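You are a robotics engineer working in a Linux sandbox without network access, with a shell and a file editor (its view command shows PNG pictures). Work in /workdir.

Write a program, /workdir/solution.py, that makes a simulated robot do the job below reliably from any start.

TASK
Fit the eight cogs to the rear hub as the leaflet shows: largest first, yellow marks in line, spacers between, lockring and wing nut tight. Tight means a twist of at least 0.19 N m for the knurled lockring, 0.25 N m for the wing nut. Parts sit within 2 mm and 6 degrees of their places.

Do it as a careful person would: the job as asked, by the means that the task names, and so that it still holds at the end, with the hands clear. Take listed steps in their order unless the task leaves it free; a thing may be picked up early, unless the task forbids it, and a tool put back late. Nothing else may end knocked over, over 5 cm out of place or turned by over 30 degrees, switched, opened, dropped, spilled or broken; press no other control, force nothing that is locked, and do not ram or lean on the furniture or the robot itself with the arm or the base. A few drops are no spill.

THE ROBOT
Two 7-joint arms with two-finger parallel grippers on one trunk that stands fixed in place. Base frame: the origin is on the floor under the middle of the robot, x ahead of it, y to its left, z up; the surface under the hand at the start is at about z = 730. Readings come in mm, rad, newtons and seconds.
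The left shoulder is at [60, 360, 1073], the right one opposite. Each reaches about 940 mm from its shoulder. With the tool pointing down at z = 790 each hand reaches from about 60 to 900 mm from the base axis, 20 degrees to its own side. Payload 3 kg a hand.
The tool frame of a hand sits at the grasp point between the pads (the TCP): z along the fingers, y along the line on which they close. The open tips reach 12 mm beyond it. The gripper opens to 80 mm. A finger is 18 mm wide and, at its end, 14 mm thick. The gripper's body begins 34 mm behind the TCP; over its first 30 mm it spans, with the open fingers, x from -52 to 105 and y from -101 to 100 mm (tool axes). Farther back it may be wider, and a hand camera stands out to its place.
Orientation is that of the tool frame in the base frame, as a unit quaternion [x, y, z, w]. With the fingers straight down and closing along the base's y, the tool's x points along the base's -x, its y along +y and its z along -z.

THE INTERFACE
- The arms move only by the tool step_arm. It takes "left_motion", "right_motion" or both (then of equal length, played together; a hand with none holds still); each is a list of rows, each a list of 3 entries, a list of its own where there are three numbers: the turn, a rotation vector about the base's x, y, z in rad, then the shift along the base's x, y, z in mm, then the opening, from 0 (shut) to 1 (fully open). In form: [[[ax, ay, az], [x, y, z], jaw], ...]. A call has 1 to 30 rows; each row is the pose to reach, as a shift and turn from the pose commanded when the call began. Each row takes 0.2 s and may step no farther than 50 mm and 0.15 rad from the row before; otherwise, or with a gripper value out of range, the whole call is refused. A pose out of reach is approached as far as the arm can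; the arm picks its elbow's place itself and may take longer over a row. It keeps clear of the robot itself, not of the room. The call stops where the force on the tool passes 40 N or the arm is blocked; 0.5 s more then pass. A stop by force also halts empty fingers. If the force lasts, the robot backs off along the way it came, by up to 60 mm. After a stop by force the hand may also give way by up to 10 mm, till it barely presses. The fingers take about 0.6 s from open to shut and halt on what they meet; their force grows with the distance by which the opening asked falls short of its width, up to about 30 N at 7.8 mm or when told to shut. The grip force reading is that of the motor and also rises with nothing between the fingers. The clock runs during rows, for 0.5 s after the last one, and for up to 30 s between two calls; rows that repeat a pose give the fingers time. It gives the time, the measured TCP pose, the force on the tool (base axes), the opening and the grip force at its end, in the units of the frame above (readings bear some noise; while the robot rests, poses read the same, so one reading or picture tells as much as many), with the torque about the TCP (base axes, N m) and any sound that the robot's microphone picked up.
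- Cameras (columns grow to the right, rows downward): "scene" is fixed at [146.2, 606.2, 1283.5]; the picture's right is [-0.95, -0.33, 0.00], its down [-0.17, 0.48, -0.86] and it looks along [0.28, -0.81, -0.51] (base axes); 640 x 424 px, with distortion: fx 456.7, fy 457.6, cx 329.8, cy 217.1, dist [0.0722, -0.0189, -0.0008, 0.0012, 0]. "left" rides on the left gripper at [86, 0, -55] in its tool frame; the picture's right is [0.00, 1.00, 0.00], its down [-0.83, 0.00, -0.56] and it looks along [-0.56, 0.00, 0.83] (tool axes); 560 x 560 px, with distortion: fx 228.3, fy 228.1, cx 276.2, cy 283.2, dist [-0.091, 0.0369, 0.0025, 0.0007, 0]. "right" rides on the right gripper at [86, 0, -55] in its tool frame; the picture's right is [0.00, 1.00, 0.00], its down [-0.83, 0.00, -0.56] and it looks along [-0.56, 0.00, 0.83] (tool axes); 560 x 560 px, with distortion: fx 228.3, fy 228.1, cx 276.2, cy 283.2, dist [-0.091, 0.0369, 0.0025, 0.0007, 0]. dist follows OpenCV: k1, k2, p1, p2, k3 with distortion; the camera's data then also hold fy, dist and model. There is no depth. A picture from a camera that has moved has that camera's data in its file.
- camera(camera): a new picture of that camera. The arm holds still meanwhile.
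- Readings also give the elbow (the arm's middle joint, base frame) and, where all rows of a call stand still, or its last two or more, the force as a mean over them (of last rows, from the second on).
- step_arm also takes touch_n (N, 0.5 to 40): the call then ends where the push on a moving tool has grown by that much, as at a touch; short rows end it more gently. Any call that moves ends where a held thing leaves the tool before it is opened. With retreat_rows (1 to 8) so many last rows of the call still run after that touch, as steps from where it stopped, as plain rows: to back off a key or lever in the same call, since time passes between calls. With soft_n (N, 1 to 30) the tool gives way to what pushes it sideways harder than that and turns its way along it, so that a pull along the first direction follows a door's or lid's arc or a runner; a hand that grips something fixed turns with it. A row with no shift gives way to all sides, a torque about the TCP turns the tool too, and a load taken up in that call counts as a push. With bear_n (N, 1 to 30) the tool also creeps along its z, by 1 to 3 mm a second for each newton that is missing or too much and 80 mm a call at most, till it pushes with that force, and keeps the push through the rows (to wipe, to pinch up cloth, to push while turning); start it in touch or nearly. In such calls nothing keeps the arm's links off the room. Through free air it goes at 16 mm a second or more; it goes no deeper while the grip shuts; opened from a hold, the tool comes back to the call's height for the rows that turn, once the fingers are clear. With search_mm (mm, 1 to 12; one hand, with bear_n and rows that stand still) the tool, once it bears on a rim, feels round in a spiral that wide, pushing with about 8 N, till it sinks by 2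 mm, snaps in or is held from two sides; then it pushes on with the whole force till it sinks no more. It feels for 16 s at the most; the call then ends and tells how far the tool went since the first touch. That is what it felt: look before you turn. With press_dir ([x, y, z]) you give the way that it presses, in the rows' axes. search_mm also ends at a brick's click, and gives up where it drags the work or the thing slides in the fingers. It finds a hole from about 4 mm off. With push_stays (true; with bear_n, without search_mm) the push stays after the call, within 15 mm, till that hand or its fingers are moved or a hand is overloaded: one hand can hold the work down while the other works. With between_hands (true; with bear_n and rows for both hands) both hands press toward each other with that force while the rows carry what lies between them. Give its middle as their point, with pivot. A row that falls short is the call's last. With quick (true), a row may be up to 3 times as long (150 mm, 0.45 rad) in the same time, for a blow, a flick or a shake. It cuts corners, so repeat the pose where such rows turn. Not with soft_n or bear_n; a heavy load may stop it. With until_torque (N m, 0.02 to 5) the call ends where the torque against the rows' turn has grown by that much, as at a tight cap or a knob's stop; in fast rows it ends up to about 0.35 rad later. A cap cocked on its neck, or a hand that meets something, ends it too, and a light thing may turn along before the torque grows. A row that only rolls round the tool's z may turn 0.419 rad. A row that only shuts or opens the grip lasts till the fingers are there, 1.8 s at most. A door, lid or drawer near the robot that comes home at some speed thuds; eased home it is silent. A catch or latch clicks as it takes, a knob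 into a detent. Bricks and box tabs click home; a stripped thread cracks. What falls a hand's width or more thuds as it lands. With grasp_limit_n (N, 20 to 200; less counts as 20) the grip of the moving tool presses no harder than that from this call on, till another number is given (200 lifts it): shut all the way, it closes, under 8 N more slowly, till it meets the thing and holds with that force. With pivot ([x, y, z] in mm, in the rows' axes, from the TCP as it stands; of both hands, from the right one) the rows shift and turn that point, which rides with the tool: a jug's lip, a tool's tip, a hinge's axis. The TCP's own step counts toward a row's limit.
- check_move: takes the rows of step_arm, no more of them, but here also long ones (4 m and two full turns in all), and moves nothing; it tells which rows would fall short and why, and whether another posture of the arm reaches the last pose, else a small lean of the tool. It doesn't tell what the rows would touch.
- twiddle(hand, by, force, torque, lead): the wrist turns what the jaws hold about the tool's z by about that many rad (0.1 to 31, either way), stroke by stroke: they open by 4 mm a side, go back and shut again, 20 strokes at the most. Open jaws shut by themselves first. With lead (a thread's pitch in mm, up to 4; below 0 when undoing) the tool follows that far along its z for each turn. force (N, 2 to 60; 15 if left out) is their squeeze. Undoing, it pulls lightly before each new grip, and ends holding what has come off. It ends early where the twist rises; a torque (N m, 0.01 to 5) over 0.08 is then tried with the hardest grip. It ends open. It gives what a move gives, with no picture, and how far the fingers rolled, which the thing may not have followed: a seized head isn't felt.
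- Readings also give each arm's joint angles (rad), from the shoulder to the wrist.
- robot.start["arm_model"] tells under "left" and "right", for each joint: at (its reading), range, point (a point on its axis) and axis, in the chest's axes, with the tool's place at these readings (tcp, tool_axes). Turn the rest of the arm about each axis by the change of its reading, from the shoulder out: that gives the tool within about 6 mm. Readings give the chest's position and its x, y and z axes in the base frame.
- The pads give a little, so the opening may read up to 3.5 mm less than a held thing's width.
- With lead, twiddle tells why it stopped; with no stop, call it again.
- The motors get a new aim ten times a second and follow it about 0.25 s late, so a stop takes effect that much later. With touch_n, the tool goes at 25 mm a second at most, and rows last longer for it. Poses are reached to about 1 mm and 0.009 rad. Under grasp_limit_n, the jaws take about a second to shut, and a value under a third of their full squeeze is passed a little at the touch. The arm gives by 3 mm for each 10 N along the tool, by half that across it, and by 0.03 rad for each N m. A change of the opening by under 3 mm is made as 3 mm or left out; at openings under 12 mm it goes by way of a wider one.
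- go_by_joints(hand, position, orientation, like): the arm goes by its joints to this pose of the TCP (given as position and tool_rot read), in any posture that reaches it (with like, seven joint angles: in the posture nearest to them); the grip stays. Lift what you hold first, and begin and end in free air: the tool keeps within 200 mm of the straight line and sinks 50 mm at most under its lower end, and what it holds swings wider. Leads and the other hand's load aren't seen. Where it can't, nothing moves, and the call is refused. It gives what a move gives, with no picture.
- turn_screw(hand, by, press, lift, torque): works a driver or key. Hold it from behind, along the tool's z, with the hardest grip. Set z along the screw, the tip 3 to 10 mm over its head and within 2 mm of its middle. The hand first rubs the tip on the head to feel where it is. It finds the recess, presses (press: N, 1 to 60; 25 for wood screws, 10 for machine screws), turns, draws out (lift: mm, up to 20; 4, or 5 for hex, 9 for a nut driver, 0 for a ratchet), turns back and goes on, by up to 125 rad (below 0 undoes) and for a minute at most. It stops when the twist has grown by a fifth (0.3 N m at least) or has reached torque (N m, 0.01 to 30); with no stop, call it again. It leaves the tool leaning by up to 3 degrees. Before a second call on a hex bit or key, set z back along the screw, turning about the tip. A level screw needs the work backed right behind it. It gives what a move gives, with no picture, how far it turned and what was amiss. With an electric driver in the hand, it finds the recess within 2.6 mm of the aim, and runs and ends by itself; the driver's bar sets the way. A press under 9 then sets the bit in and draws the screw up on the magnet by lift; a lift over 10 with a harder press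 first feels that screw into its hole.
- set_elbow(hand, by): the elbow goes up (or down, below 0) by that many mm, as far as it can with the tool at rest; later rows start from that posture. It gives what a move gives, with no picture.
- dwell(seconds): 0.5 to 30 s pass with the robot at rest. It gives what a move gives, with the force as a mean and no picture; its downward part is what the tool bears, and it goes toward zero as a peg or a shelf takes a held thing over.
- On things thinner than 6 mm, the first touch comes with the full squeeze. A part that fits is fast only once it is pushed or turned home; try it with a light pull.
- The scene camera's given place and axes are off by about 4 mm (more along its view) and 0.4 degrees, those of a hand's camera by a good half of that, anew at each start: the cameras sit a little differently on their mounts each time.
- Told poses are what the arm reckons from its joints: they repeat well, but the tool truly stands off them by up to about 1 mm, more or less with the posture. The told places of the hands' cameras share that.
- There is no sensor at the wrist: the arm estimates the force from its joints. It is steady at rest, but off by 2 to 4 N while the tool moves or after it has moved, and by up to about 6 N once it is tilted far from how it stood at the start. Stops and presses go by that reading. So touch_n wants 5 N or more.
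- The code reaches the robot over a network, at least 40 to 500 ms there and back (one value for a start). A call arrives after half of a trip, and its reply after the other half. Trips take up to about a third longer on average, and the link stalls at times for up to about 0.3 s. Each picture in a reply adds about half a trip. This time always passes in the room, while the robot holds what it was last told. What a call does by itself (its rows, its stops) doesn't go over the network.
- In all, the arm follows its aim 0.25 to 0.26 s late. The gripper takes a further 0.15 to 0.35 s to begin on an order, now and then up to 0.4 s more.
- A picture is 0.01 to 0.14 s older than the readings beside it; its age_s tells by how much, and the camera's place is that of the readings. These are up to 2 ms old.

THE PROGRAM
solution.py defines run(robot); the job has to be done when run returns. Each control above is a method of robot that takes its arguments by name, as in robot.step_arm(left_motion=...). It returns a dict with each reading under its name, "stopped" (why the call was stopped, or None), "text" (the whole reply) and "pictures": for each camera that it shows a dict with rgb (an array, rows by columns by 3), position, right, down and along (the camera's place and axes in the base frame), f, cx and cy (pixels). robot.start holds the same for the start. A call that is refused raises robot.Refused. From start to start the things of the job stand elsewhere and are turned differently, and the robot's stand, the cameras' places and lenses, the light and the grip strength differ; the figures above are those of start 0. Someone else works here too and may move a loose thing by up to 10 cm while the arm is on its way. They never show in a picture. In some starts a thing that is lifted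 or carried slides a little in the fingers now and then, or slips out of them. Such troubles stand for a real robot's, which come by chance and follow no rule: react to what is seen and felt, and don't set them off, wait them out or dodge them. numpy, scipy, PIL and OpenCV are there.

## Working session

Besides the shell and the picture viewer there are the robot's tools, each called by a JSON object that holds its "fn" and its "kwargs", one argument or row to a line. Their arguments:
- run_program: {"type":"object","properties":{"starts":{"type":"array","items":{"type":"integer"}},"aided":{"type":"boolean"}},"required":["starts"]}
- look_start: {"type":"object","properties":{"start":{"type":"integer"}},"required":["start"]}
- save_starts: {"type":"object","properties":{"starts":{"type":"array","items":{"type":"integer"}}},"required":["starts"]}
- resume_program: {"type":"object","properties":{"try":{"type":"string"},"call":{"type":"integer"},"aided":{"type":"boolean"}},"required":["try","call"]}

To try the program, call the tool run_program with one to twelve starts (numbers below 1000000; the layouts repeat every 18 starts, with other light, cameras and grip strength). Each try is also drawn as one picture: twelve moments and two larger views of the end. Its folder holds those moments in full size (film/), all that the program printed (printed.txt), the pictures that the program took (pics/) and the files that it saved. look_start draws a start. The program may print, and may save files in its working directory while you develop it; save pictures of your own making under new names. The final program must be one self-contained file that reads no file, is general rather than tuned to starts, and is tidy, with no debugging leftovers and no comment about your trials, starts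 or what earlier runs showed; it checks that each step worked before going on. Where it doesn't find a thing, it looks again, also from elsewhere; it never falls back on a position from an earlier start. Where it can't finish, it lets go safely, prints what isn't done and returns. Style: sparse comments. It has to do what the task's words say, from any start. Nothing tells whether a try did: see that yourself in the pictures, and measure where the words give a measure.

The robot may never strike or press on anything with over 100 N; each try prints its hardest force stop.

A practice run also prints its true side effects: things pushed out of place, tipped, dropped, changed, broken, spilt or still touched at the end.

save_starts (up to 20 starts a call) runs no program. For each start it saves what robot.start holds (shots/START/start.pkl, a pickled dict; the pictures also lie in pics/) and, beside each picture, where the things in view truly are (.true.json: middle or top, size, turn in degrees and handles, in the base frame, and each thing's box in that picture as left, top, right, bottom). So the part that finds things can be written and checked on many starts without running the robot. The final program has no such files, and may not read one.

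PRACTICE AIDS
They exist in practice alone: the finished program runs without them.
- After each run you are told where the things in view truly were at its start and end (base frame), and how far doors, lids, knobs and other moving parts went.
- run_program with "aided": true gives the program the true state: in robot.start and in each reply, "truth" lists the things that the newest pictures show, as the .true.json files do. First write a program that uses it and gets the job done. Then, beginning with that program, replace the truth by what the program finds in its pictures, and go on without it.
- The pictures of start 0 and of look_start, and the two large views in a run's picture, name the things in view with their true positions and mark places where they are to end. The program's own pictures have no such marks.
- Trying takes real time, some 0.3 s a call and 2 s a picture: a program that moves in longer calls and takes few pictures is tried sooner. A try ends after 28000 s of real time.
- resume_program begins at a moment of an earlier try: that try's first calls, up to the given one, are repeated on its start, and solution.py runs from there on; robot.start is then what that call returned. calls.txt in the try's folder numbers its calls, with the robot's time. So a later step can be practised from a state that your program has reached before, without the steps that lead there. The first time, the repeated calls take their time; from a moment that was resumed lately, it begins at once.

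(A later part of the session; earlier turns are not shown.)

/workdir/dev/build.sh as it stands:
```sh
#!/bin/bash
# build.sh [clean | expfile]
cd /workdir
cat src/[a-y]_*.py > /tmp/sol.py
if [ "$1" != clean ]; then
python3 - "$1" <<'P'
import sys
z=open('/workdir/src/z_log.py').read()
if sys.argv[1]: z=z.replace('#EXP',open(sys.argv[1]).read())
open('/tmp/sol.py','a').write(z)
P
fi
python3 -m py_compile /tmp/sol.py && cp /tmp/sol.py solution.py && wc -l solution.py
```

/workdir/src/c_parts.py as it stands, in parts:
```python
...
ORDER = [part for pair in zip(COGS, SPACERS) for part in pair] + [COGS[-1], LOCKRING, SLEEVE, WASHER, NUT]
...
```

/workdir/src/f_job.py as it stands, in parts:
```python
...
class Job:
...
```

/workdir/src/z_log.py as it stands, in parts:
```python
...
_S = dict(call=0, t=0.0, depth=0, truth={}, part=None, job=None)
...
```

```bash
cd /workdir; cat src/c_parts.py
```

```text
# ---------------------------------------------------------------- parts

TABLE = 730.0
MAT = TABLE + 9
BLOCK_TOP = TABLE + 23
FLANGE_TOP = TABLE + 98.5
FIRST_SEAT = TABLE + 105
FREEHUB_TOP = TABLE + 140.5
AXLE_TOP = TABLE + 176.5
OPEN = 80.0
CLEAR = 0.42  # the least quality of a sighting that counts
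WORKSPACE = ((200, 800), (-620, 480))
TOOTH = ((0, 1.2, 1.5, 2.0, 2.5, 3.0, 3.5, 4.0, 4.5, 5.0, 5.5, 6.4),
         (1.45, 1.45, 0.8, -0.3, -1.4, -2.27, -2.9, -3.55, -3.9, -4.05, -4.17, -4.25))


class Part:
    """A ring with its origin in the middle. stand and seat: its height on the tray and on the hub."""
    teeth = 0
    holds = ((0, 9.0),)  # lean of the hand, and height of the TCP over the middle
    stroke = twist = 0.0  # of threaded parts: rad to a stroke, and N m to be tight

    def __init__(self, name, radius, bore, height, colour, stand, seat):
        self.name, self.radius, self.bore, self.height, self.colour = name, radius, bore, height, colour
        self.stand, self.seat = stand, seat
        self.width = 2 * radius
        self.rims = (bore, radius)
        self.face = (bore + radius) / 2
        self.entry = (FREEHUB_TOP if bore > 8 else AXLE_TOP) + height / 2
        self.outline = circle(radius, height / 2, height) + circle(bore, height / 2, height, hole=True)
        if height > 5:
            self.outline += shaft(radius, 2 - height / 2, height / 2 - 1)

    def edges(self, pose):
        return self.outline

    def spins(self, pose):
        """The turns about the upright that a search has to tell apart."""
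        return [0]

    def face_on(self, view, pose):
        """The pose, turned about its axis to what the picture shows."""
        return pose

    def looks_right(self, view, pose):
        return view.share(self.colour, pose.place(circle(self.face, self.height / 2).points))

    def quality(self, view, pose):
        edges = self.edges(pose)
        shape = (agreement(view, edges, pose) + match(view, edges, pose, np.zeros((1, 3)))[0]) / 2
        return shape * min(1.0, 0.2 + self.looks_right(view, pose))

    def guesses(self, views, area, z, fallen):
        return [Pose(raised(xy, z)) for xy in ring_spots(views, area, z + self.height / 2, self.rims, self.colour, self.face)]

    def grip_yaws(self, pose):
        return pose.yaw + np.arange(0, 360, 15)

    def support(self, pose):
        """What it lies on in the tray, as upright cylinders (middle, radius, top)."""
        return []

    def bulk(self, pose):
        return [(pose.p, self.radius, pose.p[2] + self.height / 2)]


def bearing(view, colour, pose, radii, z, order=1):
    """Turn about the pose's axis toward a patch of colour, and the share of a circle that the patch takes."""
    angles = np.radians(np.arange(0, 360, 3))
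    points = pose.place(np.vstack([arc(r, angles, z).points for r in radii]))
    phase = np.tile(np.exp(1j * order * angles), len(radii))
    mean = np.mean(phase * view.shows(colour, points) * view.sees(points))
    return np.degrees(np.angle(mean)) / order, abs(mean)


class Cog(Part):
    """x runs along the yellow mark."""

    def __init__(self, teeth, seat):
        radius, pitch = 6.35 / np.sin(np.pi / teeth), 2 * np.pi / teeth
        super().__init__(f'{teeth}-tooth cog', radius + 1.45, 16.5, 1.6, STEEL, TABLE + 32, seat)
        self.teeth, self.width = teeth, 2 * self.radius * np.cos(np.radians(10))
        self.rims, self.face = (16.5,), 19.0
        self.holds = ((0, -8.8),) if self.width > OPEN else ((34, 7.5),) if seat < FREEHUB_TOP - 7 else ((0, 9.5),)

        def rim(a):
            return radius + np.interp(abs(wrap(a - np.pi / 2, pitch)) * radius, *TOOTH)
        flank = np.array([0.5, 1.75, 2.2, 2.7, 3.3, 4.2, 5.2]) / radius
        flank = np.hstack([-flank[::-1], flank, pitch / 2])
        splines = np.arange(9)[:, None] * 40.0
        self.outline = (arc(rim, (np.pi / 2 + np.arange(teeth)[:, None] * pitch + flank).ravel(), 0.8, 1.6)
                        + arc(16, np.radians(splines + [-3, 3]).ravel(), 0.8, 1.6, hole=True)
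                        + arc(17, np.radians(splines + [14, 20, 26]).ravel(), 0.8, 1.6, hole=True))

    def spins(self, pose):
        return np.arange(-3, 4) * 360 / self.teeth / 7

    def yellowness(self, view, pose):
        """How yellow the face is toward each tooth's turn, against the rest of it."""
        angles = np.arange(self.teeth) * 2 * np.pi / self.teeth
        points = pose.place(np.vstack([arc(r, angles, 0.8).points for r in np.linspace(18, self.radius - 6.5, 4)]))
        green = view.tints(points)[:, 1].reshape(4, -1)
        return ((green - np.median(green)) * view.sees(points).reshape(4, -1)).mean(0)

    def face_on(self, view, pose):
        return Pose(pose.p, pose.R @ turn(Z, self.yellowness(view, pose).argmax() * 360 / self.teeth))

    def grip_yaws(self, pose):
        return pose.yaw + np.arange(0, 360, 10 if self.width > OPEN else 20)

    def support(self, pose):
        return [(pose.p, 20, pose.p[2] - 1), (pose.p, 15, pose.p[2] + 5)]


class Spacer(Part):
    """On the tray, x runs along the bar that it lies on."""

    def __init__(self, number, seat):
        super().__init__(f'spacer {number}', 21, 17.5, 3, RED, TABLE + 26.5, seat)
        self.holds = ((34, 7.5),) if seat < FREEHUB_TOP - 7 else ((0, 9.0),)

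    def face_on(self, view, pose):
        return Pose(pose.p, pose.R @ turn(Z, bearing(view, WOOD, pose, (9, 12), -1.5, 2)[0]))

    def support(self, pose):
        return [(p, 7, pose.p[2] - 1.5) for p in pose.place(lattice((-17, -6, 6, 17), [0], [0]))]


class Lockring(Part):
    holds = ((0, 9.5),)
    stroke, twist = 5.3, 0.19


class Sleeve(Part):
    """It stands, or it lies with x up."""
    holds = ((20, 10.0), (34, 10.0), (50, 10.0), (0, 9.0))
    ends = np.radians(np.arange(-70, 71, 10))
    on_side = arc(9, ends, 9) + arc(9, ends, -9) + shaft(9, -8, 8) + shaft(9, -7, 7)

    def edges(self, pose):
        return self.on_side if toppled(pose) else self.outline

    def spins(self, pose):
        return np.arange(0, 180, 10) if toppled(pose) else [0]

    def looks_right(self, view, pose):
        if toppled(pose):
            back = pose.place(np.vstack([arc(9, self.ends[3:-3], z).points for z in (-4, 0, 4)]))
            shading = np.linalg.norm(sample(view.grain, view.project(back)[None])[0], axis=1) * view.sees(back)
            return view.share(STEEL, back) * min(shading.mean() / 0.55, 1) ** 2 - 0.3
        return super().looks_right(view, pose) - view.share(WOOD, pose.place(circle(2.5, 9).points))

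    def guesses(self, views, area, z, fallen):
        spots = ring_spots(views, area, z, (9.5, 10.5), STEEL, 4.0) if fallen else []
        return super().guesses(views, area, z, fallen) + [Pose(raised(xy, z), turn(Y, -90)) for xy in spots]

    def grip_yaws(self, pose):
        return heading(pose.R[:, 2]) + np.array([0, 180]) if toppled(pose) else super().grip_yaws(pose)


class Washer(Part):
    holds = ((0, 8.5), (20, 8.5))

    def looks_right(self, view, pose):
        on_peg = abs(pose.p[2] - self.stand) < 4
        peg = view.share(WOOD, pose.place(circle(2.5, 4).points)) if on_peg else 1
        return super().looks_right(view, pose) * min(0.2 + 2 * peg, 1)

    def support(self, pose):
        return [(pose.p, 7, pose.p[2] + 5)]


class WingNut(Part):
    """x runs along the wings."""
    holds = ((0, 8.5), (20, 11.0), (34, 11.0))
    stroke, twist = np.pi, 0.25

    def face_on(self, view, pose):
        return Pose(pose.p, pose.R @ turn(Z, bearing(view, BRASS, pose, (15, 18, 21, 24), 9, 2)[0]))

    def grip_yaws(self, pose):
        return pose.yaw + np.array([0, 180])

    def bulk(self, pose):
        return [(p, 10, pose.p[2] + 16) for p in pose.place(lattice((-18, 0, 18), [0], [0]))]


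def toppled(pose):
    return lean(pose.R) > 60


COGS = [Cog(teeth, FIRST_SEAT + 4.6 * k) for k, teeth in enumerate((21, 19, 17, 16, 15, 14, 13, 12))]
SPACERS = [Spacer(k + 1, FIRST_SEAT + 2.3 + 4.6 * k) for k in range(7)]
LOCKRING = Lockring('lockring', 20.3, 10.2, 14, STEEL, MAT + 7, TABLE + 142)
SLEEVE = Sleeve('sleeve', 9, 5.1, 18, STEEL, MAT + 9, TABLE + 151.5)
WASHER = Washer('washer', 11, 5.2, 2, STEEL, TABLE + 22, TABLE + 161.5)
NUT = WingNut('wing nut', 10, 5, 12, BRASS, MAT + 6, TABLE + 168.5)
ORDER = [part for pair in zip(COGS, SPACERS) for part in pair] + [COGS[-1], LOCKRING, SLEEVE, WASHER, NUT]

# the hub's frame: origin on top of the freehub, x toward its yellow stripe
BLOCK = join([line(raised(a, BLOCK_TOP - FREEHUB_TOP), raised(b, BLOCK_TOP - FREEHUB_TOP), 28) for a, b in
              (((-45, -56), (-45, 56)), ((45, -56), (45, 56)), ((-41, 60), (41, 60)), ((-41, -60), (41, -60)))])
SPINDLE = (circle(14.25, 0, 10, hole=True) + circle(16.6, 0, 30) + circle(8, 2.5, 10) + shaft(17, -30, -1)
           + circle(4.3, AXLE_TOP - FREEHUB_TOP) + circle(4.3, AXLE_TOP - FREEHUB_TOP) + shaft(5, 4, 34))
HUB = BLOCK + SPINDLE + circle(29, FLANGE_TOP - FREEHUB_TOP, 3)


# ---------------------------------------------------------------- finding things

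def around(p, reach):
    return (int(p[0] - reach), int(p[0] + reach)), (int(p[1] - reach), int(p[1] + reach))


def overlap(area, other, margin=0):
    return tuple((max(a, c - margin), min(b, d + margin)) for (a, b), (c, d) in zip(area, other))


def plan(view, area, z):
    """The picture redrawn from above at height z, one pixel to the millimetre, and where it is valid."""
    xs, ys = np.meshgrid(*(np.arange(*side, dtype=np.float32) for side in area), indexing='ij')
    uv = view.project(np.dstack([xs, ys, np.full_like(xs, z)]))
    return sample(view.tone, uv, cv2.INTER_CUBIC), cv2.erode(sample(view.free, uv), np.ones((5, 5)))


def ring_map(views, area, z, rims, colour=None, face=0.0):
    """How well circles at height z, with a colour at the radius face, fit round each point of an area."""
    steps = span(int(max(*rims, face)) + 3, 1.0)
    offset = steps + 1j * steps[:, None]

    def band(radii):
        weight = sum(np.exp(-0.5 * ((abs(offset) - r) / 0.7) ** 2) for r in radii)
        return (weight / weight.sum()).astype(np.float32)
    want = (band(rims) * np.exp(2j * np.angle(offset))).astype(np.complex64)
    field = seen = painted = 0
    for view in views:
        tone, valid = plan(view, area, z)
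        field += edge_field(tone) * valid[..., None]
        seen += valid
        painted += valid if colour is None else valid * (colour_of(tint(tone) - view.mat) == colour)
    count = np.maximum(cv2.filter2D(seen, -1, band(rims)) + 0.3, 1)
    edges = cv2.filter2D(field[..., 0], -1, want.real) + cv2.filter2D(field[..., 1], -1, want.imag)
    return edges / count * np.minimum(0.1 + cv2.filter2D(painted, -1, band([face])) / count, 1)


def peaks(score, area, count, floor):
    tops = np.argwhere((score == cv2.dilate(score, np.ones((11, 11)))) & (score > floor))
    return tops[np.argsort(-score[tuple(tops.T)])][:count] + [area[0][0], area[1][0]]


def best_view(views, p, radius):
    rim = p + circle(radius).points
    return max(views, key=lambda view: view.sees(rim).mean() ** 2 / np.linalg.norm(view.pose.p - p))


def pin_down(view, part, pose, reach=3.0):
    """How well a part shows near a guess at the right height, and its pose."""
    turns = [Pose(pose.p, turn(Z, spin) @ pose.R) for spin in part.spins(pose)]
    pose = hunt(view, part.edges(pose), turns, lattice(span(reach, 1), span(reach, 1), [0]))
    pose = fit([view], part.edges(pose), pose, (3, 3, 0, 0, 0, 5 if len(turns) > 1 else 0))
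    pose = part.face_on(view, pose)
    return part.quality(view, pose), pose


@lru_cache(maxsize=8)
def ring_spots(views, area, z, rims, colour, face):
    return peaks(ring_map(views, area, z, rims, colour, face), area, 10, 0.12)


def sightings(views, part, area, fallen):
    """Quality and pose of whatever looks like the part, on its stand or fallen onto something."""
    heights = {part.stand} | {floor + part.height / 2 for floor in (MAT, TABLE, BLOCK_TOP) if fallen}
    return [pin_down(best_view(views, pose.p, part.radius), part, pose)
            for z in heights for pose in part.guesses(tuple(views), area, z, fallen)]


def allot(claims):
    """Settle claims of (quality, part, pose) so that each spot goes to one part."""
    spots, table = [], {}
    for quality, part, pose in sorted(claims, key=lambda claim: -claim[0]):
        same = [k for k, (p, radius) in enumerate(spots) if apart(p, pose.p) < radius]
        if not same:
            spots.append((pose.p, max(part.radius, 14)))
        table.setdefault((ORDER.index(part), same[0] if same else len(spots) - 1), (quality, pose))
    worth = np.zeros((len(ORDER), len(spots)))
    for cell, (quality, _) in table.items():
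        worth[cell] = quality - CLEAR / 2
    return {ORDER[cell[0]]: table[cell] for cell in zip(*linear_sum_assignment(-worth)) if cell in table}


def hub_spot(views, area):
    score = sum(ring_map(views, area, z, rims) for z, rims in
                ((FLANGE_TOP, (29,)), (FREEHUB_TOP, (14.25, 16.75)), (AXLE_TOP, (4.3,)), (TABLE + 47, (29,))))
    return raised(peaks(score, area, 1, -np.inf)[0], FREEHUB_TOP)


def hub_edges(mounted, coarse=False):
    edges = HUB if coarse else SPINDLE
    return join([edges] + [part.outline.lifted(part.seat - FREEHUB_TOP) for part in mounted[-3:]
                           if coarse or part.seat > FREEHUB_TOP])


def hub_solids(hub, mounted):
    fixed = [(29, TABLE + 44, TABLE + 47), (11, TABLE + 47, FLANGE_TOP), (29, FLANGE_TOP - 3, FLANGE_TOP),
             (16.5, FLANGE_TOP, FREEHUB_TOP), (4.9, FREEHUB_TOP, AXLE_TOP - 0.5)]
    fitted = [(part.radius - (3 if part.teeth else 0), part.seat - part.height / 2, part.seat + part.height / 2)
              for part in mounted]
    return [(hub.p, *solid) for solid in fixed + fitted]


def mat_area(views):
    blue = 0
    for view in views:
        tone, valid = plan(view, WORKSPACE, MAT)
        blue += valid * (colour_of(tint(tone) - view.mat) == BLUE)
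    patches, labels = cv2.connectedComponents(cv2.morphologyEx(np.uint8(blue > 0.5), cv2.MORPH_OPEN, np.ones((9, 9))))
    if patches < 2:
        return WORKSPACE
    inside = np.argwhere(labels == 1 + np.bincount(labels.ravel())[1:].argmax()) + [WORKSPACE[0][0], WORKSPACE[1][0]]
    return tuple(map(tuple, np.percentile(inside, (0.2, 99.8), axis=0).T.astype(int).tolist()))


def leaflet_foot(views, mat):
    """For places along y, the x at which the bare table behind the mat ends."""
    (_, edge), (first, last) = mat
    area = ((edge + 12, edge + 150), (first, last))
    covered = 0
    for view in views:
        tone, valid = plan(view, area, TABLE)
        covered += valid * np.where(colour_of(tint(tone) - view.mat) == WOOD, -1, 1)
    covered = cv2.blur(np.float32(covered >= 0), (15, 9)) > 0.6
    covered[-1] = True
    foot = cv2.erode(np.float32(covered.argmax(0))[None], np.ones((1, 41)))[0]
    return np.arange(first, last), edge + 10 + foot


def mat_tint(views, centre):
    points = np.vstack([raised(centre, MAT) + circle(radius).points for radius in (75, 90, 105)])
    return np.median(np.vstack([view.tints(points)[view.sees(points) > 0] for view in views]), 0)
```

```bash
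cd /workdir; cat src/b_vision.py src/e_plan.py; cat dev/lg; cat dev/load.py | head -80; ls runs | tail -15
```

```text
# ---------------------------------------------------------------- pictures

BLUE, STEEL, WOOD, YELLOW, RED, BRASS = range(6)
# log(red / blue) and greenness of each colour, less those of the mat
TINTS = np.array([(0, 0.05), (0.47, 0.08), (1.05, 0.2), (2.2, 2.0), (1.3, -1.1), (1.45, 0.9)], np.float32)


class View:
    """A picture with the pose of its camera."""

    def __init__(self, picture, pose, rgb=None):
        self.picture, self.pose = picture, pose
        self.rgb = picture['rgb'] if rgb is None else rgb
        self.free = np.ones(self.rgb.shape[:2], np.float32)
        self.solids = []
        self.mat = np.zeros(2)

    def project(self, points):
        lens = self.picture
        k1, k2, p1, p2, k3 = lens['dist']
        q = ((points - self.pose.p) @ self.pose.R).astype(np.float32)
        depth = np.maximum(q[..., 2], 1.0)
        x, y = np.clip(q[..., 0] / depth, -3, 3), np.clip(q[..., 1] / depth, -3, 3)
        r2 = x * x + y * y
        gain = 1 + r2 * (k1 + r2 * (k2 + r2 * k3))
        u = lens['f'] * (x * gain + 2 * p1 * x * y + p2 * (r2 + 2 * x * x)) + lens['cx'] - 0.5
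        v = lens['fy'] * (y * gain + p1 * (r2 + 2 * y * y) + 2 * p2 * x * y) + lens['cy'] - 0.5
        return np.stack([u, v], -1).astype(np.float32)

    @cached_property
    def tone(self):
        return cv2.GaussianBlur(np.sqrt(self.rgb.astype(np.float32) * 255), (0, 0), 0.7)

    @cached_property
    def grain(self):
        return edge_field(self.tone)

    def sees(self, points):
        """1 where neither the frame, the hand nor a known upright cylinder hides a point."""
        seen = sample(self.free, self.project(points)[None])[0] > 0.99
        ray = self.pose.p - points
        level = ray[:, :2]
        for centre, radius, low, high in self.solids:
            first, last = (np.clip((z - points[:, 2]) / ray[:, 2], 0, 1) for z in (low, high))
            offset = centre[:2] - points[:, :2]
            t = np.clip((offset * level).sum(1) / ((level * level).sum(1) + 1e-9), first, last)
            gap = np.linalg.norm(offset - t[:, None] * level, axis=1)
            seen &= (gap > radius - 0.3) | (points[:, 2] > high - 0.3)
        return seen.astype(np.float32)

    def blank(self, shape, hole=None):
        """Leave out what lies behind a convex shape, but for a hole through it."""
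        cover = np.ones_like(self.free)
        for points, value in ((shape, 0), (hole, 1)):
            if points is not None:
                cv2.fillConvexPoly(cover, cv2.convexHull(np.round(self.project(points)).astype(np.int32)), value)
        self.free *= cover

    def tints(self, points):
        return tint(sample(self.tone, self.project(points)[None]))[0]

    def shows(self, colour, points):
        """For each point, whether it has that colour."""
        return colour_of(self.tints(points) - self.mat) == colour

    def share(self, colour, points):
        seen = self.sees(points)
        return float(self.shows(colour, points) @ seen / max(seen.sum(), 0.25 * len(seen)))


def tint(tone):
    red, green, blue = np.moveaxis(np.log(tone * tone / 255 + 3), -1, 0)
    return np.stack([red - blue, 3 * (green - (red + blue) / 2)], -1)


def colour_of(tints):
    return np.argmin([((tints - known) ** 2).sum(-1) for known in TINTS], 0)


def sample(image, uv, how=cv2.INTER_LINEAR):
    uv = np.asarray(uv, np.float32)
    return cv2.remap(image, uv[..., 0], uv[..., 1], how, borderMode=cv2.BORDER_CONSTANT)


def edge_field(tone, floor=4.0):
    """Edge direction as a doubled angle, near length 1 on any clear edge."""
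    gx, gy = cv2.Sobel(tone, -1, 1, 0, scale=0.125), cv2.Sobel(tone, -1, 0, 1, scale=0.125)
    xx, yy, xy = (cv2.GaussianBlur(np.einsum('ijk,ijk->ij', a, b), (0, 0), 0.8)
                  for a, b in ((gx, gx), (gy, gy), (gx, gy)))
    return np.dstack([xx - yy, 2 * xy]) / (xx + yy + floor ** 2)[..., None]


class Outline:
    """Edges of a model: points, tangents (material on the left), the wall under each, and round shafts."""

    def __init__(self, points, tangents, wall=0.0, shafts=()):
        self.points, self.tangents, self.shafts = points, tangents, tuple(shafts)
        self.wall = np.zeros(len(points)) + wall

    def __add__(self, other):
        return Outline(np.vstack([self.points, other.points]), np.vstack([self.tangents, other.tangents]),
                       np.hstack([self.wall, other.wall]), self.shafts + other.shafts)

    def thinned(self, count):
        step = 1 + len(self.points) // count
        return Outline(self.points[::step], self.tangents[::step], self.wall[::step], self.shafts)

    def lifted(self, by):
        return Outline(self.points + by * Z, self.tangents, self.wall,
                       [(radius, low + by, high + by) for radius, low, high in self.shafts])

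    def at(self, pose, view):
        whole, eye = self, pose.inverse().place(view.pose.p)
        for (radius, low, high), side in product(self.shafts, (-1, 1)):
            graze = np.degrees(np.arccos(min(radius / np.hypot(eye[0], eye[1]), 1)))
            foot = turn(Z, heading(eye) + side * graze)[:, 0] * radius
            whole += line(foot + low * Z, foot + high * Z, int(high - low) // 2 + 2)
        return Outline(pose.place(whole.points), whole.tangents @ pose.R.T, whole.wall)


def join(outlines):
    return sum(outlines[1:], outlines[0])


def shaft(radius, low, high):
    return Outline(np.zeros((0, 3)), np.zeros((0, 3)), shafts=[(radius, low, high)])


def arc(radius, angles, z=0.0, wall=0.0, hole=False):
    """Edge at radius(angle), or at a fixed radius, round the z axis."""
    def point(a):
        r = radius(a) if callable(radius) else radius
        return np.stack([r * np.cos(a), r * np.sin(a), z + 0 * a], -1)
    return Outline(point(angles), unit(point(angles + 1e-4) - point(angles - 1e-4)) * (-1 if hole else 1), wall)


def circle(radius, z=0.0, wall=0.0, hole=False):
    return arc(radius, np.linspace(0, 2 * np.pi, int(16 + 2.5 * radius), endpoint=False), z, wall, hole)


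def line(a, b, count, wall=0.0):
    a, b = np.array(a, float), np.array(b, float)
    return Outline(np.linspace(a, b, count), np.tile(unit(b - a), (count, 1)), wall)


def trace(view, outline, up):
    """Where an outline lies in a picture: pixels, normals and how far each can be trusted."""
    uv = view.project(outline.points)
    along = unit(view.project(outline.points + 0.3 * outline.tangents) - uv)
    sight = view.pose.p - outline.points
    facing = np.maximum((np.cross(outline.tangents, up) * sight).sum(1), 0)
    wall = facing * outline.wall * view.picture['f'] / (sight * sight).sum(1)
    trust = 1 / (1 + (wall / 0.5) ** 2) + 0.4 * np.clip((wall - 3) / 2, 0, 1)
    return uv, np.stack([along[:, 1], -along[:, 0]], 1), trust * view.sees(outline.points)


def doubled(normal):
    return np.stack([normal[:, 0] ** 2 - normal[:, 1] ** 2, 2 * normal[:, 0] * normal[:, 1]], 1)


def match(view, outline, pose, shifts):
    """For each shift of the pose, how much of the outline lies near edges of the right direction."""
    placed = outline.at(pose, view)
    _, normal, trust = trace(view, placed, pose.R[:, 2])
    found = sample(view.grain, view.project(placed.points + shifts[:, None]))
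    return np.einsum('snk,nk->s', found, doubled(normal) * trust[:, None]) / max(trust.sum(), 0.2 * len(trust))


def hunt(view, outline, poses, shifts):
    """The best of all shifts of all poses."""
    sparse = outline.thinned(150)
    scores = np.array([match(view, sparse, pose, shifts) for pose in poses])
    i, k = np.unravel_index(scores.argmax(), scores.shape)
    return poses[i].moved(shifts[k])


def nearest_edges(view, uv, normal, reach):
    steps = span(reach + 1, 0.25)
    across = np.stack([-normal[:, 1], normal[:, 0]], 1)
    profile = sum(sample(view.tone, (uv + k * across)[:, None] + steps[:, None] * normal[:, None], cv2.INTER_CUBIC)
                  for k in (-0.7, 0, 0.7)) / 3
    slope = np.linalg.norm(profile[:, 4:] - profile[:, :-4], axis=2)
    before, here, after = slope[:, :-2], slope[:, 1:-1], slope[:, 2:]
    steps = steps[3:-3]
    peaks = np.where((here >= before) & (here > after), here, 0)
    best = np.arange(len(uv)), np.argmax(peaks * np.exp(-0.5 * (steps / reach) ** 2), 1)
    bend = np.minimum(before[best] - 2 * here[best] + after[best], -1e-6)
    return steps[best[1]] + 0.25 * np.clip(0.5 * (before[best] - after[best]) / bend, -1, 1), peaks[best]


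def agreement(view, outline, pose):
    """The share of the outline that lies right on edges of the picture."""
    uv, normal, trust = trace(view, outline.at(pose, view), pose.R[:, 2])
    gap, _ = nearest_edges(view, uv, normal, 1.5)
    along = np.clip(1.5 * (sample(view.grain, uv[None])[0] * doubled(normal)).sum(1), 0, 1)
    return float(trust @ (along * np.exp(-(gap / 0.8) ** 2)) / max(trust.sum(), 0.2 * len(trust)))


def fit(views, outline, pose, slack, reaches=(3, 2, 1.5, 1.5)):
    """Pull a pose onto the edges. slack: how far it may be off in x, y, z (mm) and about them (degrees)."""
    slack = np.array(slack, float) + 1e-4
    gone = np.zeros(6)
    for reach in reaches:
        slopes, gaps, weights = [], [], []
        for view in views:
            placed = outline.at(pose, view)
            moves = list(np.eye(3)) + [np.radians(np.cross(axis, placed.points - pose.p)) for axis in np.eye(3)]
            uv, normal, trust = trace(view, placed, pose.R[:, 2])
            gap, strength = nearest_edges(view, uv, normal, reach)
            slopes.append(np.stack([((view.project(placed.points + 0.2 * move) - uv) * normal).sum(1) / 0.2
                                    for move in moves], 1))
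            gaps.append(gap)
            weights.append(trust * np.minimum(strength / 10, 1) ** 2)
        slopes, gaps, weights = np.vstack(slopes), np.hstack(gaps), np.hstack(weights)
        step = np.zeros(6)
        for power in (1, 1, 2, 2, 2):
            weighed = slopes.T * (weights / (1 + ((gaps - slopes @ step) / (0.3 * reach)) ** 2) ** power)
            step = np.linalg.solve(weighed @ slopes + np.diag(slack ** -2), weighed @ gaps - gone / slack ** 2)
        gone += step
        pose = Pose(pose.p + step[:3], Rotation.from_rotvec(np.radians(step[3:])).as_matrix() @ pose.R)
    return pose


def finger_outline(width):
    edges = []
    for side in (-1, 1):
        def at(x, y, z):
            return x, side * (width / 2 + y), z
        edges += [line(at(8.75, 9.4, -4), at(8.75, 9.4, 9), 24), line(at(8.75, 14.6, -4), at(8.75, 14.6, 9), 12),
                  line(at(8.75, 10.2, 10), at(8.75, 13.8, 10), 10), line(at(8.75, 17, -7), at(8.75, 26, -20.2), 12),
                  line(at(7, 8.5, -5.5), at(-7, 8.5, -5.5), 24)]
    return join(edges)


class Eye:
    """A hand camera, set right on its mount by the look of the hand's own fingers."""

    def __init__(self, picture, tool):
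        axes = np.array([picture['right'], picture['down'], picture['along']], float).T
        self.told = self.mount = tool.inverse() @ Pose(picture['position'], Rotation.from_matrix(axes).as_matrix())
        self.mat = np.zeros(2)

    def calibrate(self, pictures, width):
        view = View(pictures[0], self.told, np.mean([p['rgb'] for p in pictures], 0))
        fingers = finger_outline(width)
        shifts = lattice(span(6, 0.75), span(6, 0.75), span(12, 1.5)) @ self.told.R.T
        seen = fit([view], fingers, hunt(view, fingers, [Pose([0, 0, 0])], shifts), (9, 9, 9, 0, 0, 0))
        self.mount = self.told.moved(-seen.p)
        return agreement(view, fingers, seen)

    def view(self, picture, tool, width):
        view = View(picture, tool @ self.mount)
        view.mat = self.mat
        view.free[:4] = view.free[-4:] = view.free[:, :4] = view.free[:, -4:] = 0
        shapes = [lattice((-25, 25), span(100, 25), (-36, -60))]
        for side in (-1, 1):
            tip, neck, knee = (lattice((-9.5, 9.5), side * (width / 2 + np.array(y)), z) for y, z in
                               (((-0.5, 15.5), (-6.5, 11)), ((8, 17), (-5,)), ((14, 28), (-21, -36))))
            shapes += [tip, np.vstack([neck, knee])]
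        for shape in shapes:
            view.blank(tool.place(shape))
        return view


# ---------------------------------------------------------------- choosing a grip

LEAFLET_SLOPE = np.radians(65)


def filled(boxes, step):
    return np.vstack([lattice(*(np.linspace(a, b, int(abs(b - a) / step) + 2) for a, b in box)) for box in boxes])


PALM = filled([((-20, 20), (-101, 101), (-34, -106)), ((-27, 27), (-45, 45), (-42, -106)), ((-52, -27), (-16, 16), (-45, -80)),
               ((27, 75), (-12, 12), (-55, -90)), ((75, 105), (-22, 22), (-50, -81)), ((-40, 40), (-40, 40), (-110, -180))], 13)


@lru_cache
def finger_points(shut, opened):
    boxes = [((-9, 9), (side * (shut / 2 + near), side * (opened / 2 + far)), z) for side in (-1, 1)
             for near, far, z in ((0, 14.6, (-5.5, 12)), (9, 20, (-13, -6)), (15, 27, (-34, -20)))]
    return filled(boxes, 6)


def level(v):
    return unit(v * [1, 1, 0])


def behind(R):
    """The level direction from the TCP away from the hand's camera."""
    return level(-R[:, 0] - R[:, 2])


class Grip:
    """A way to take a part: the tool's pose, the opening, and the level shift to come in from."""

    def __init__(self, arm, part, pose, yaw, hold, slide=0.0):
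        tilt, rise = hold
        self.arm, self.choice = arm, (yaw - pose.yaw, hold, slide)
        self.jaw = min(part.width + 15, OPEN)
        self.fingers = finger_points(min(part.width, 75), self.jaw)
        p = pose.p + rise * Z + tilt / 24 * turn(Z, yaw)[:, 0]
        R = arm.eased(p, aim(yaw, tilt))
        self.bend = np.degrees(np.linalg.norm(rotvec(R @ aim(yaw, tilt).T)))
        floor = min(MAT, pose.p[2] - (part.radius if toppled(pose) else part.height / 2))
        self.tool = Pose(raised(p, max(p[2], floor + 0.5 - (self.fingers @ R[2]).min())), R)
        self.slide = slide * behind(R)
        self.held = self.tool.inverse() @ pose
        if toppled(pose) and self.held.R[0, 2] < 0:
            self.held.R = self.held.R @ turn(X, 180)

    def gaps(self, solids, leaflet):
        """How near the hand comes to each solid, to the mat, and to the leaflet that leans back behind the mat."""
        shifts = [share * self.slide for share in ((0, 0.5, 1) if self.slide.any() else (0,))]
        palm, fingers = (np.vstack([self.tool.place(points) + shift for shift in shifts]) for points in (PALM, self.fingers))
        points = np.vstack([palm, fingers])
        before = np.interp(points[:, 1], *leaflet) - points[:, 0]
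        gaps = [palm[:, 2].min() - MAT, (before * np.sin(LEAFLET_SLOPE) + (points[:, 2] - TABLE) * np.cos(LEAFLET_SLOPE)).min()]
        for centre, radius, top in solids:
            low = points[points[:, 2] < top + 10]
            if len(low) and apart(centre, self.tool.p) < 220:
                gaps.append(np.maximum(np.hypot(*(low[:, :2] - centre[:2]).T) - radius, low[:, 2] - top).min())
        return np.array(gaps)


def grips(arm, part, pose):
    flat = toppled(pose) or pose.p[2] < MAT + 4
    holds = ((0, 0.0),) if flat else part.holds
    slides = (36, -36) if part.width > OPEN else (22, -22) if part.width > OPEN - 5 else (0,)
    return [Grip(arm, part, pose, yaw, hold, slide) for hold, yaw, slide in product(holds, part.grip_yaws(pose), slides)]


def over_hub(arm, part, held, hub, z):
    """The tool pose that holds a part level over the hub, with its middle at height z."""
    swing, yaw = lean_and_yaw(held.R.T)
    wanted = 90 * arm.sign if np.linalg.norm(swing) > 0.25 else 0
    return Pose(raised(hub.p, z), turn(Z, hub.yaw if part.teeth else wanted - yaw)) @ held.inverse()


def strain(arm, tool):
    """How awkward a pose is for an arm."""
    swing, yaw = lean_and_yaw(tool.R)
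    roll = arm.wrist_roll(tool)
    easy = 85 * arm.sign if np.linalg.norm(swing) > 0.25 else 0
    return (wrap(yaw - easy) / 45) ** 2 / 2 + max(roll - 95, -185 - roll, 0) + max(apart(tool.p, arm.shoulder) - 680, 0) / 10
#!/bin/bash
# lg folder from to : compact log between calls
awk -v a=${2:-0} -v b=${3:-99999} '{n=substr($2,2)+0} n>=a && n<=b || $2 !~ /^#/' /workdir/runs/$1/log.txt | grep -vE '^\s*[0-9.]+ #[0-9]+ +(> (let_go|spot_hub|in_hand|deep_enough|line_up|thread_on|take |approach|mount|check)|look |< (line_up|thread_on|mount|take ))' | sed -E "s/ q [-0-9. ]+ (-?[0-9.]+) / q7 \1 /; s/ cpu [0-9.]+//; s/\{'bear_n.*went since the first touch:/FEEL/; s/'//g; s/ step / /; s/ +/ /g; s/; the commanded pose is now the measured one//; s/stopped in row/STOP/" | cut -c1-${4:-200}
import glob,sys,pickle,json,os
sys.path.insert(0,'/workdir/dev')
for _f in sorted(glob.glob('/workdir/src/[a-y]_*.py')): exec(compile(open(_f).read(),_f,'exec'))
from cam import save,grid,bright
np.set_printoptions(suppress=True,linewidth=200,precision=2)
STARTS=(18,20,21,22,24,26,29,31,34,35)
COGT={21:(-35,215,-80),19:(-140,310,-115),17:(80,215,-60),16:(80,320,-105),15:(-148,200,-90),14:(-35,325,-70),13:(80,120,-125),12:(-35,112,-75)}
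SP=[(-80,-125),(70,-125),(-5,-165),(70,-205),(-5,-245),(70,-285),(-5,-325)]
def loadpic(png):
    d=json.load(open(png[:-4]+'.json')); d['rgb']=cv2.imread(png)[:,:,::-1].copy(); return d
def start_eyes(n):
    st=pickle.load(open(f'/workdir/shots/{n%18}/start.pkl','rb'))
    return st,{s:Eye(st['pictures'][s],Pose(st[s+'_position'],Rotation.from_quat(st[s+'_tool_rot']).as_matrix())) for s in('left','right')}
def dataset(n):
    d=pickle.load(open(f'/workdir/runs/018_start{n}/views.pkl','rb')); st,eyes=start_eyes(n); d['eyes']=eyes; d['q']={}
    for s,e in eyes.items():
        V=[v for v in d['views'] if v['side']==s]
        d['q'][s]=e.calibrate([v['pic'] for v in V[:3]],V[0]['width'])
    d['V']=[eyes[v['side']].view(v['pic'],toolof(v['pic'],v['side']),v['width']) for v in d['views']]
    for s,e in eyes.items(): e.mat[:]=mat_tint([v for v,u in zip(d['V'],d['views']) if u['side']==s][:1],d['H'])
    return d
def overlay(view,placed,up=Z,scale=3,pad=12,box=None,g=0.6):
    uv,n,w=trace(view,placed,up)
    lo=np.clip(uv.min(0)-pad,0,540).astype(int); hi=np.clip(uv.max(0)+pad,20,560).astype(int)
    if box is not None: m=np.clip((lo+hi)//2,box//2,560-box//2); lo,hi=m-box//2,m+box//2
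    im=cv2.resize(bright(view.rgb[lo[1]:hi[1],lo[0]:hi[0]],g),None,fx=scale,fy=scale,interpolation=cv2.INTER_CUBIC)
    for a,ww in zip(uv,w): cv2.circle(im,tuple(((a-lo+.5)*scale).astype(int).tolist()),1,(0,255,0) if ww>0.3 else (255,0,255) if ww>0 else (0,0,255),-1)
    return im

_a=np.radians(34.18); MOUNT=Pose([85.7,0,-55.1],np.array([[0,1,0],[-np.cos(_a),0,-np.sin(_a)],[-np.sin(_a),0,np.cos(_a)]]).T)
def campose(p): return Pose(p['position'],Rotation.from_matrix(np.array([p['right'],p['down'],p['along']],float).T).as_matrix())
def toolof(pic,side): return (campose(pic)@MOUNT.inverse()).moved([0.8,0.4,1.35] if side=='right' else [0,0,-0.2])
def runeyes(folder):
    eyes={}
    for s in('left','right'):
        p=loadpic(f'{folder}/pics/000_{s}.png'); eyes[s]=Eye(p,toolof(p,s)); eyes[s].q=eyes[s].calibrate([p],80); eyes[s].mat[:]=(-0.31,0.03)
    return eyes
def picfiles(folder):
    calls=[int(l.split()[0]) for l in open(f'/workdir/runs/{folder}/calls.txt') if 'camera' in l]
    files=sorted((f for f in glob.glob(f'/workdir/runs/{folder}/pics/*.png') if not os.path.basename(f).startswith('000')),key=lambda f:int(os.path.basename(f).split('_')[0]))
    return dict(zip(calls[::-1],files[::-1]))
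def looks(folder):
    L=pickle.load(open(f'/workdir/runs/{folder}/looks.pkl','rb')); out={}; F=picfiles(folder)
    for l in L:
        if l['call'] not in F: continue
        l['file']=F[l['call']]; out[l['call']]=l; l['tool']=Pose(l['p'],l['R']); l['hubpose']=Pose(*l['hub']); l['parts']=[ORDER[i] for i in l['mounted']]
    return out
def viewof(l,solids=True):
    pic=loadpic(l['file']); e=Eye(pic,l['tool']); e.mount=Pose(*l['mount']); e.mat[:]=l['mat']; v=e.view(pic,l['tool'],l['width'])
    if solids: v.solids=hub_solids(l['hubpose'],l['parts'])
    return v
019_start0
019_start26
020_start26
021_start0
021_start10
021_start4
021_start6
021_start7
021_start9
022_start0
022_start10
022_start4
022_start6
022_start7
022_start9
```

```bash
cd /workdir; cat > dev/exp2.py <<'E'
def setup(n, robot):
    _S['limit'] = 480
    _S['only'] = {9: ORDER[15:], 10: ORDER[15:], 2: ORDER[15:]}.get(n, ORDER[16:])
    _S['rate'] = {0: 0.41, 4: 0.15, 7: 0.25, 9: 0.41, 10: 0.41, 2: 0.2}.get(n, 0.41)
Job.rate = lambda self, part: _S['rate']
E
dev/build.sh dev/exp2.py
```

```text
1435 solution.py
```

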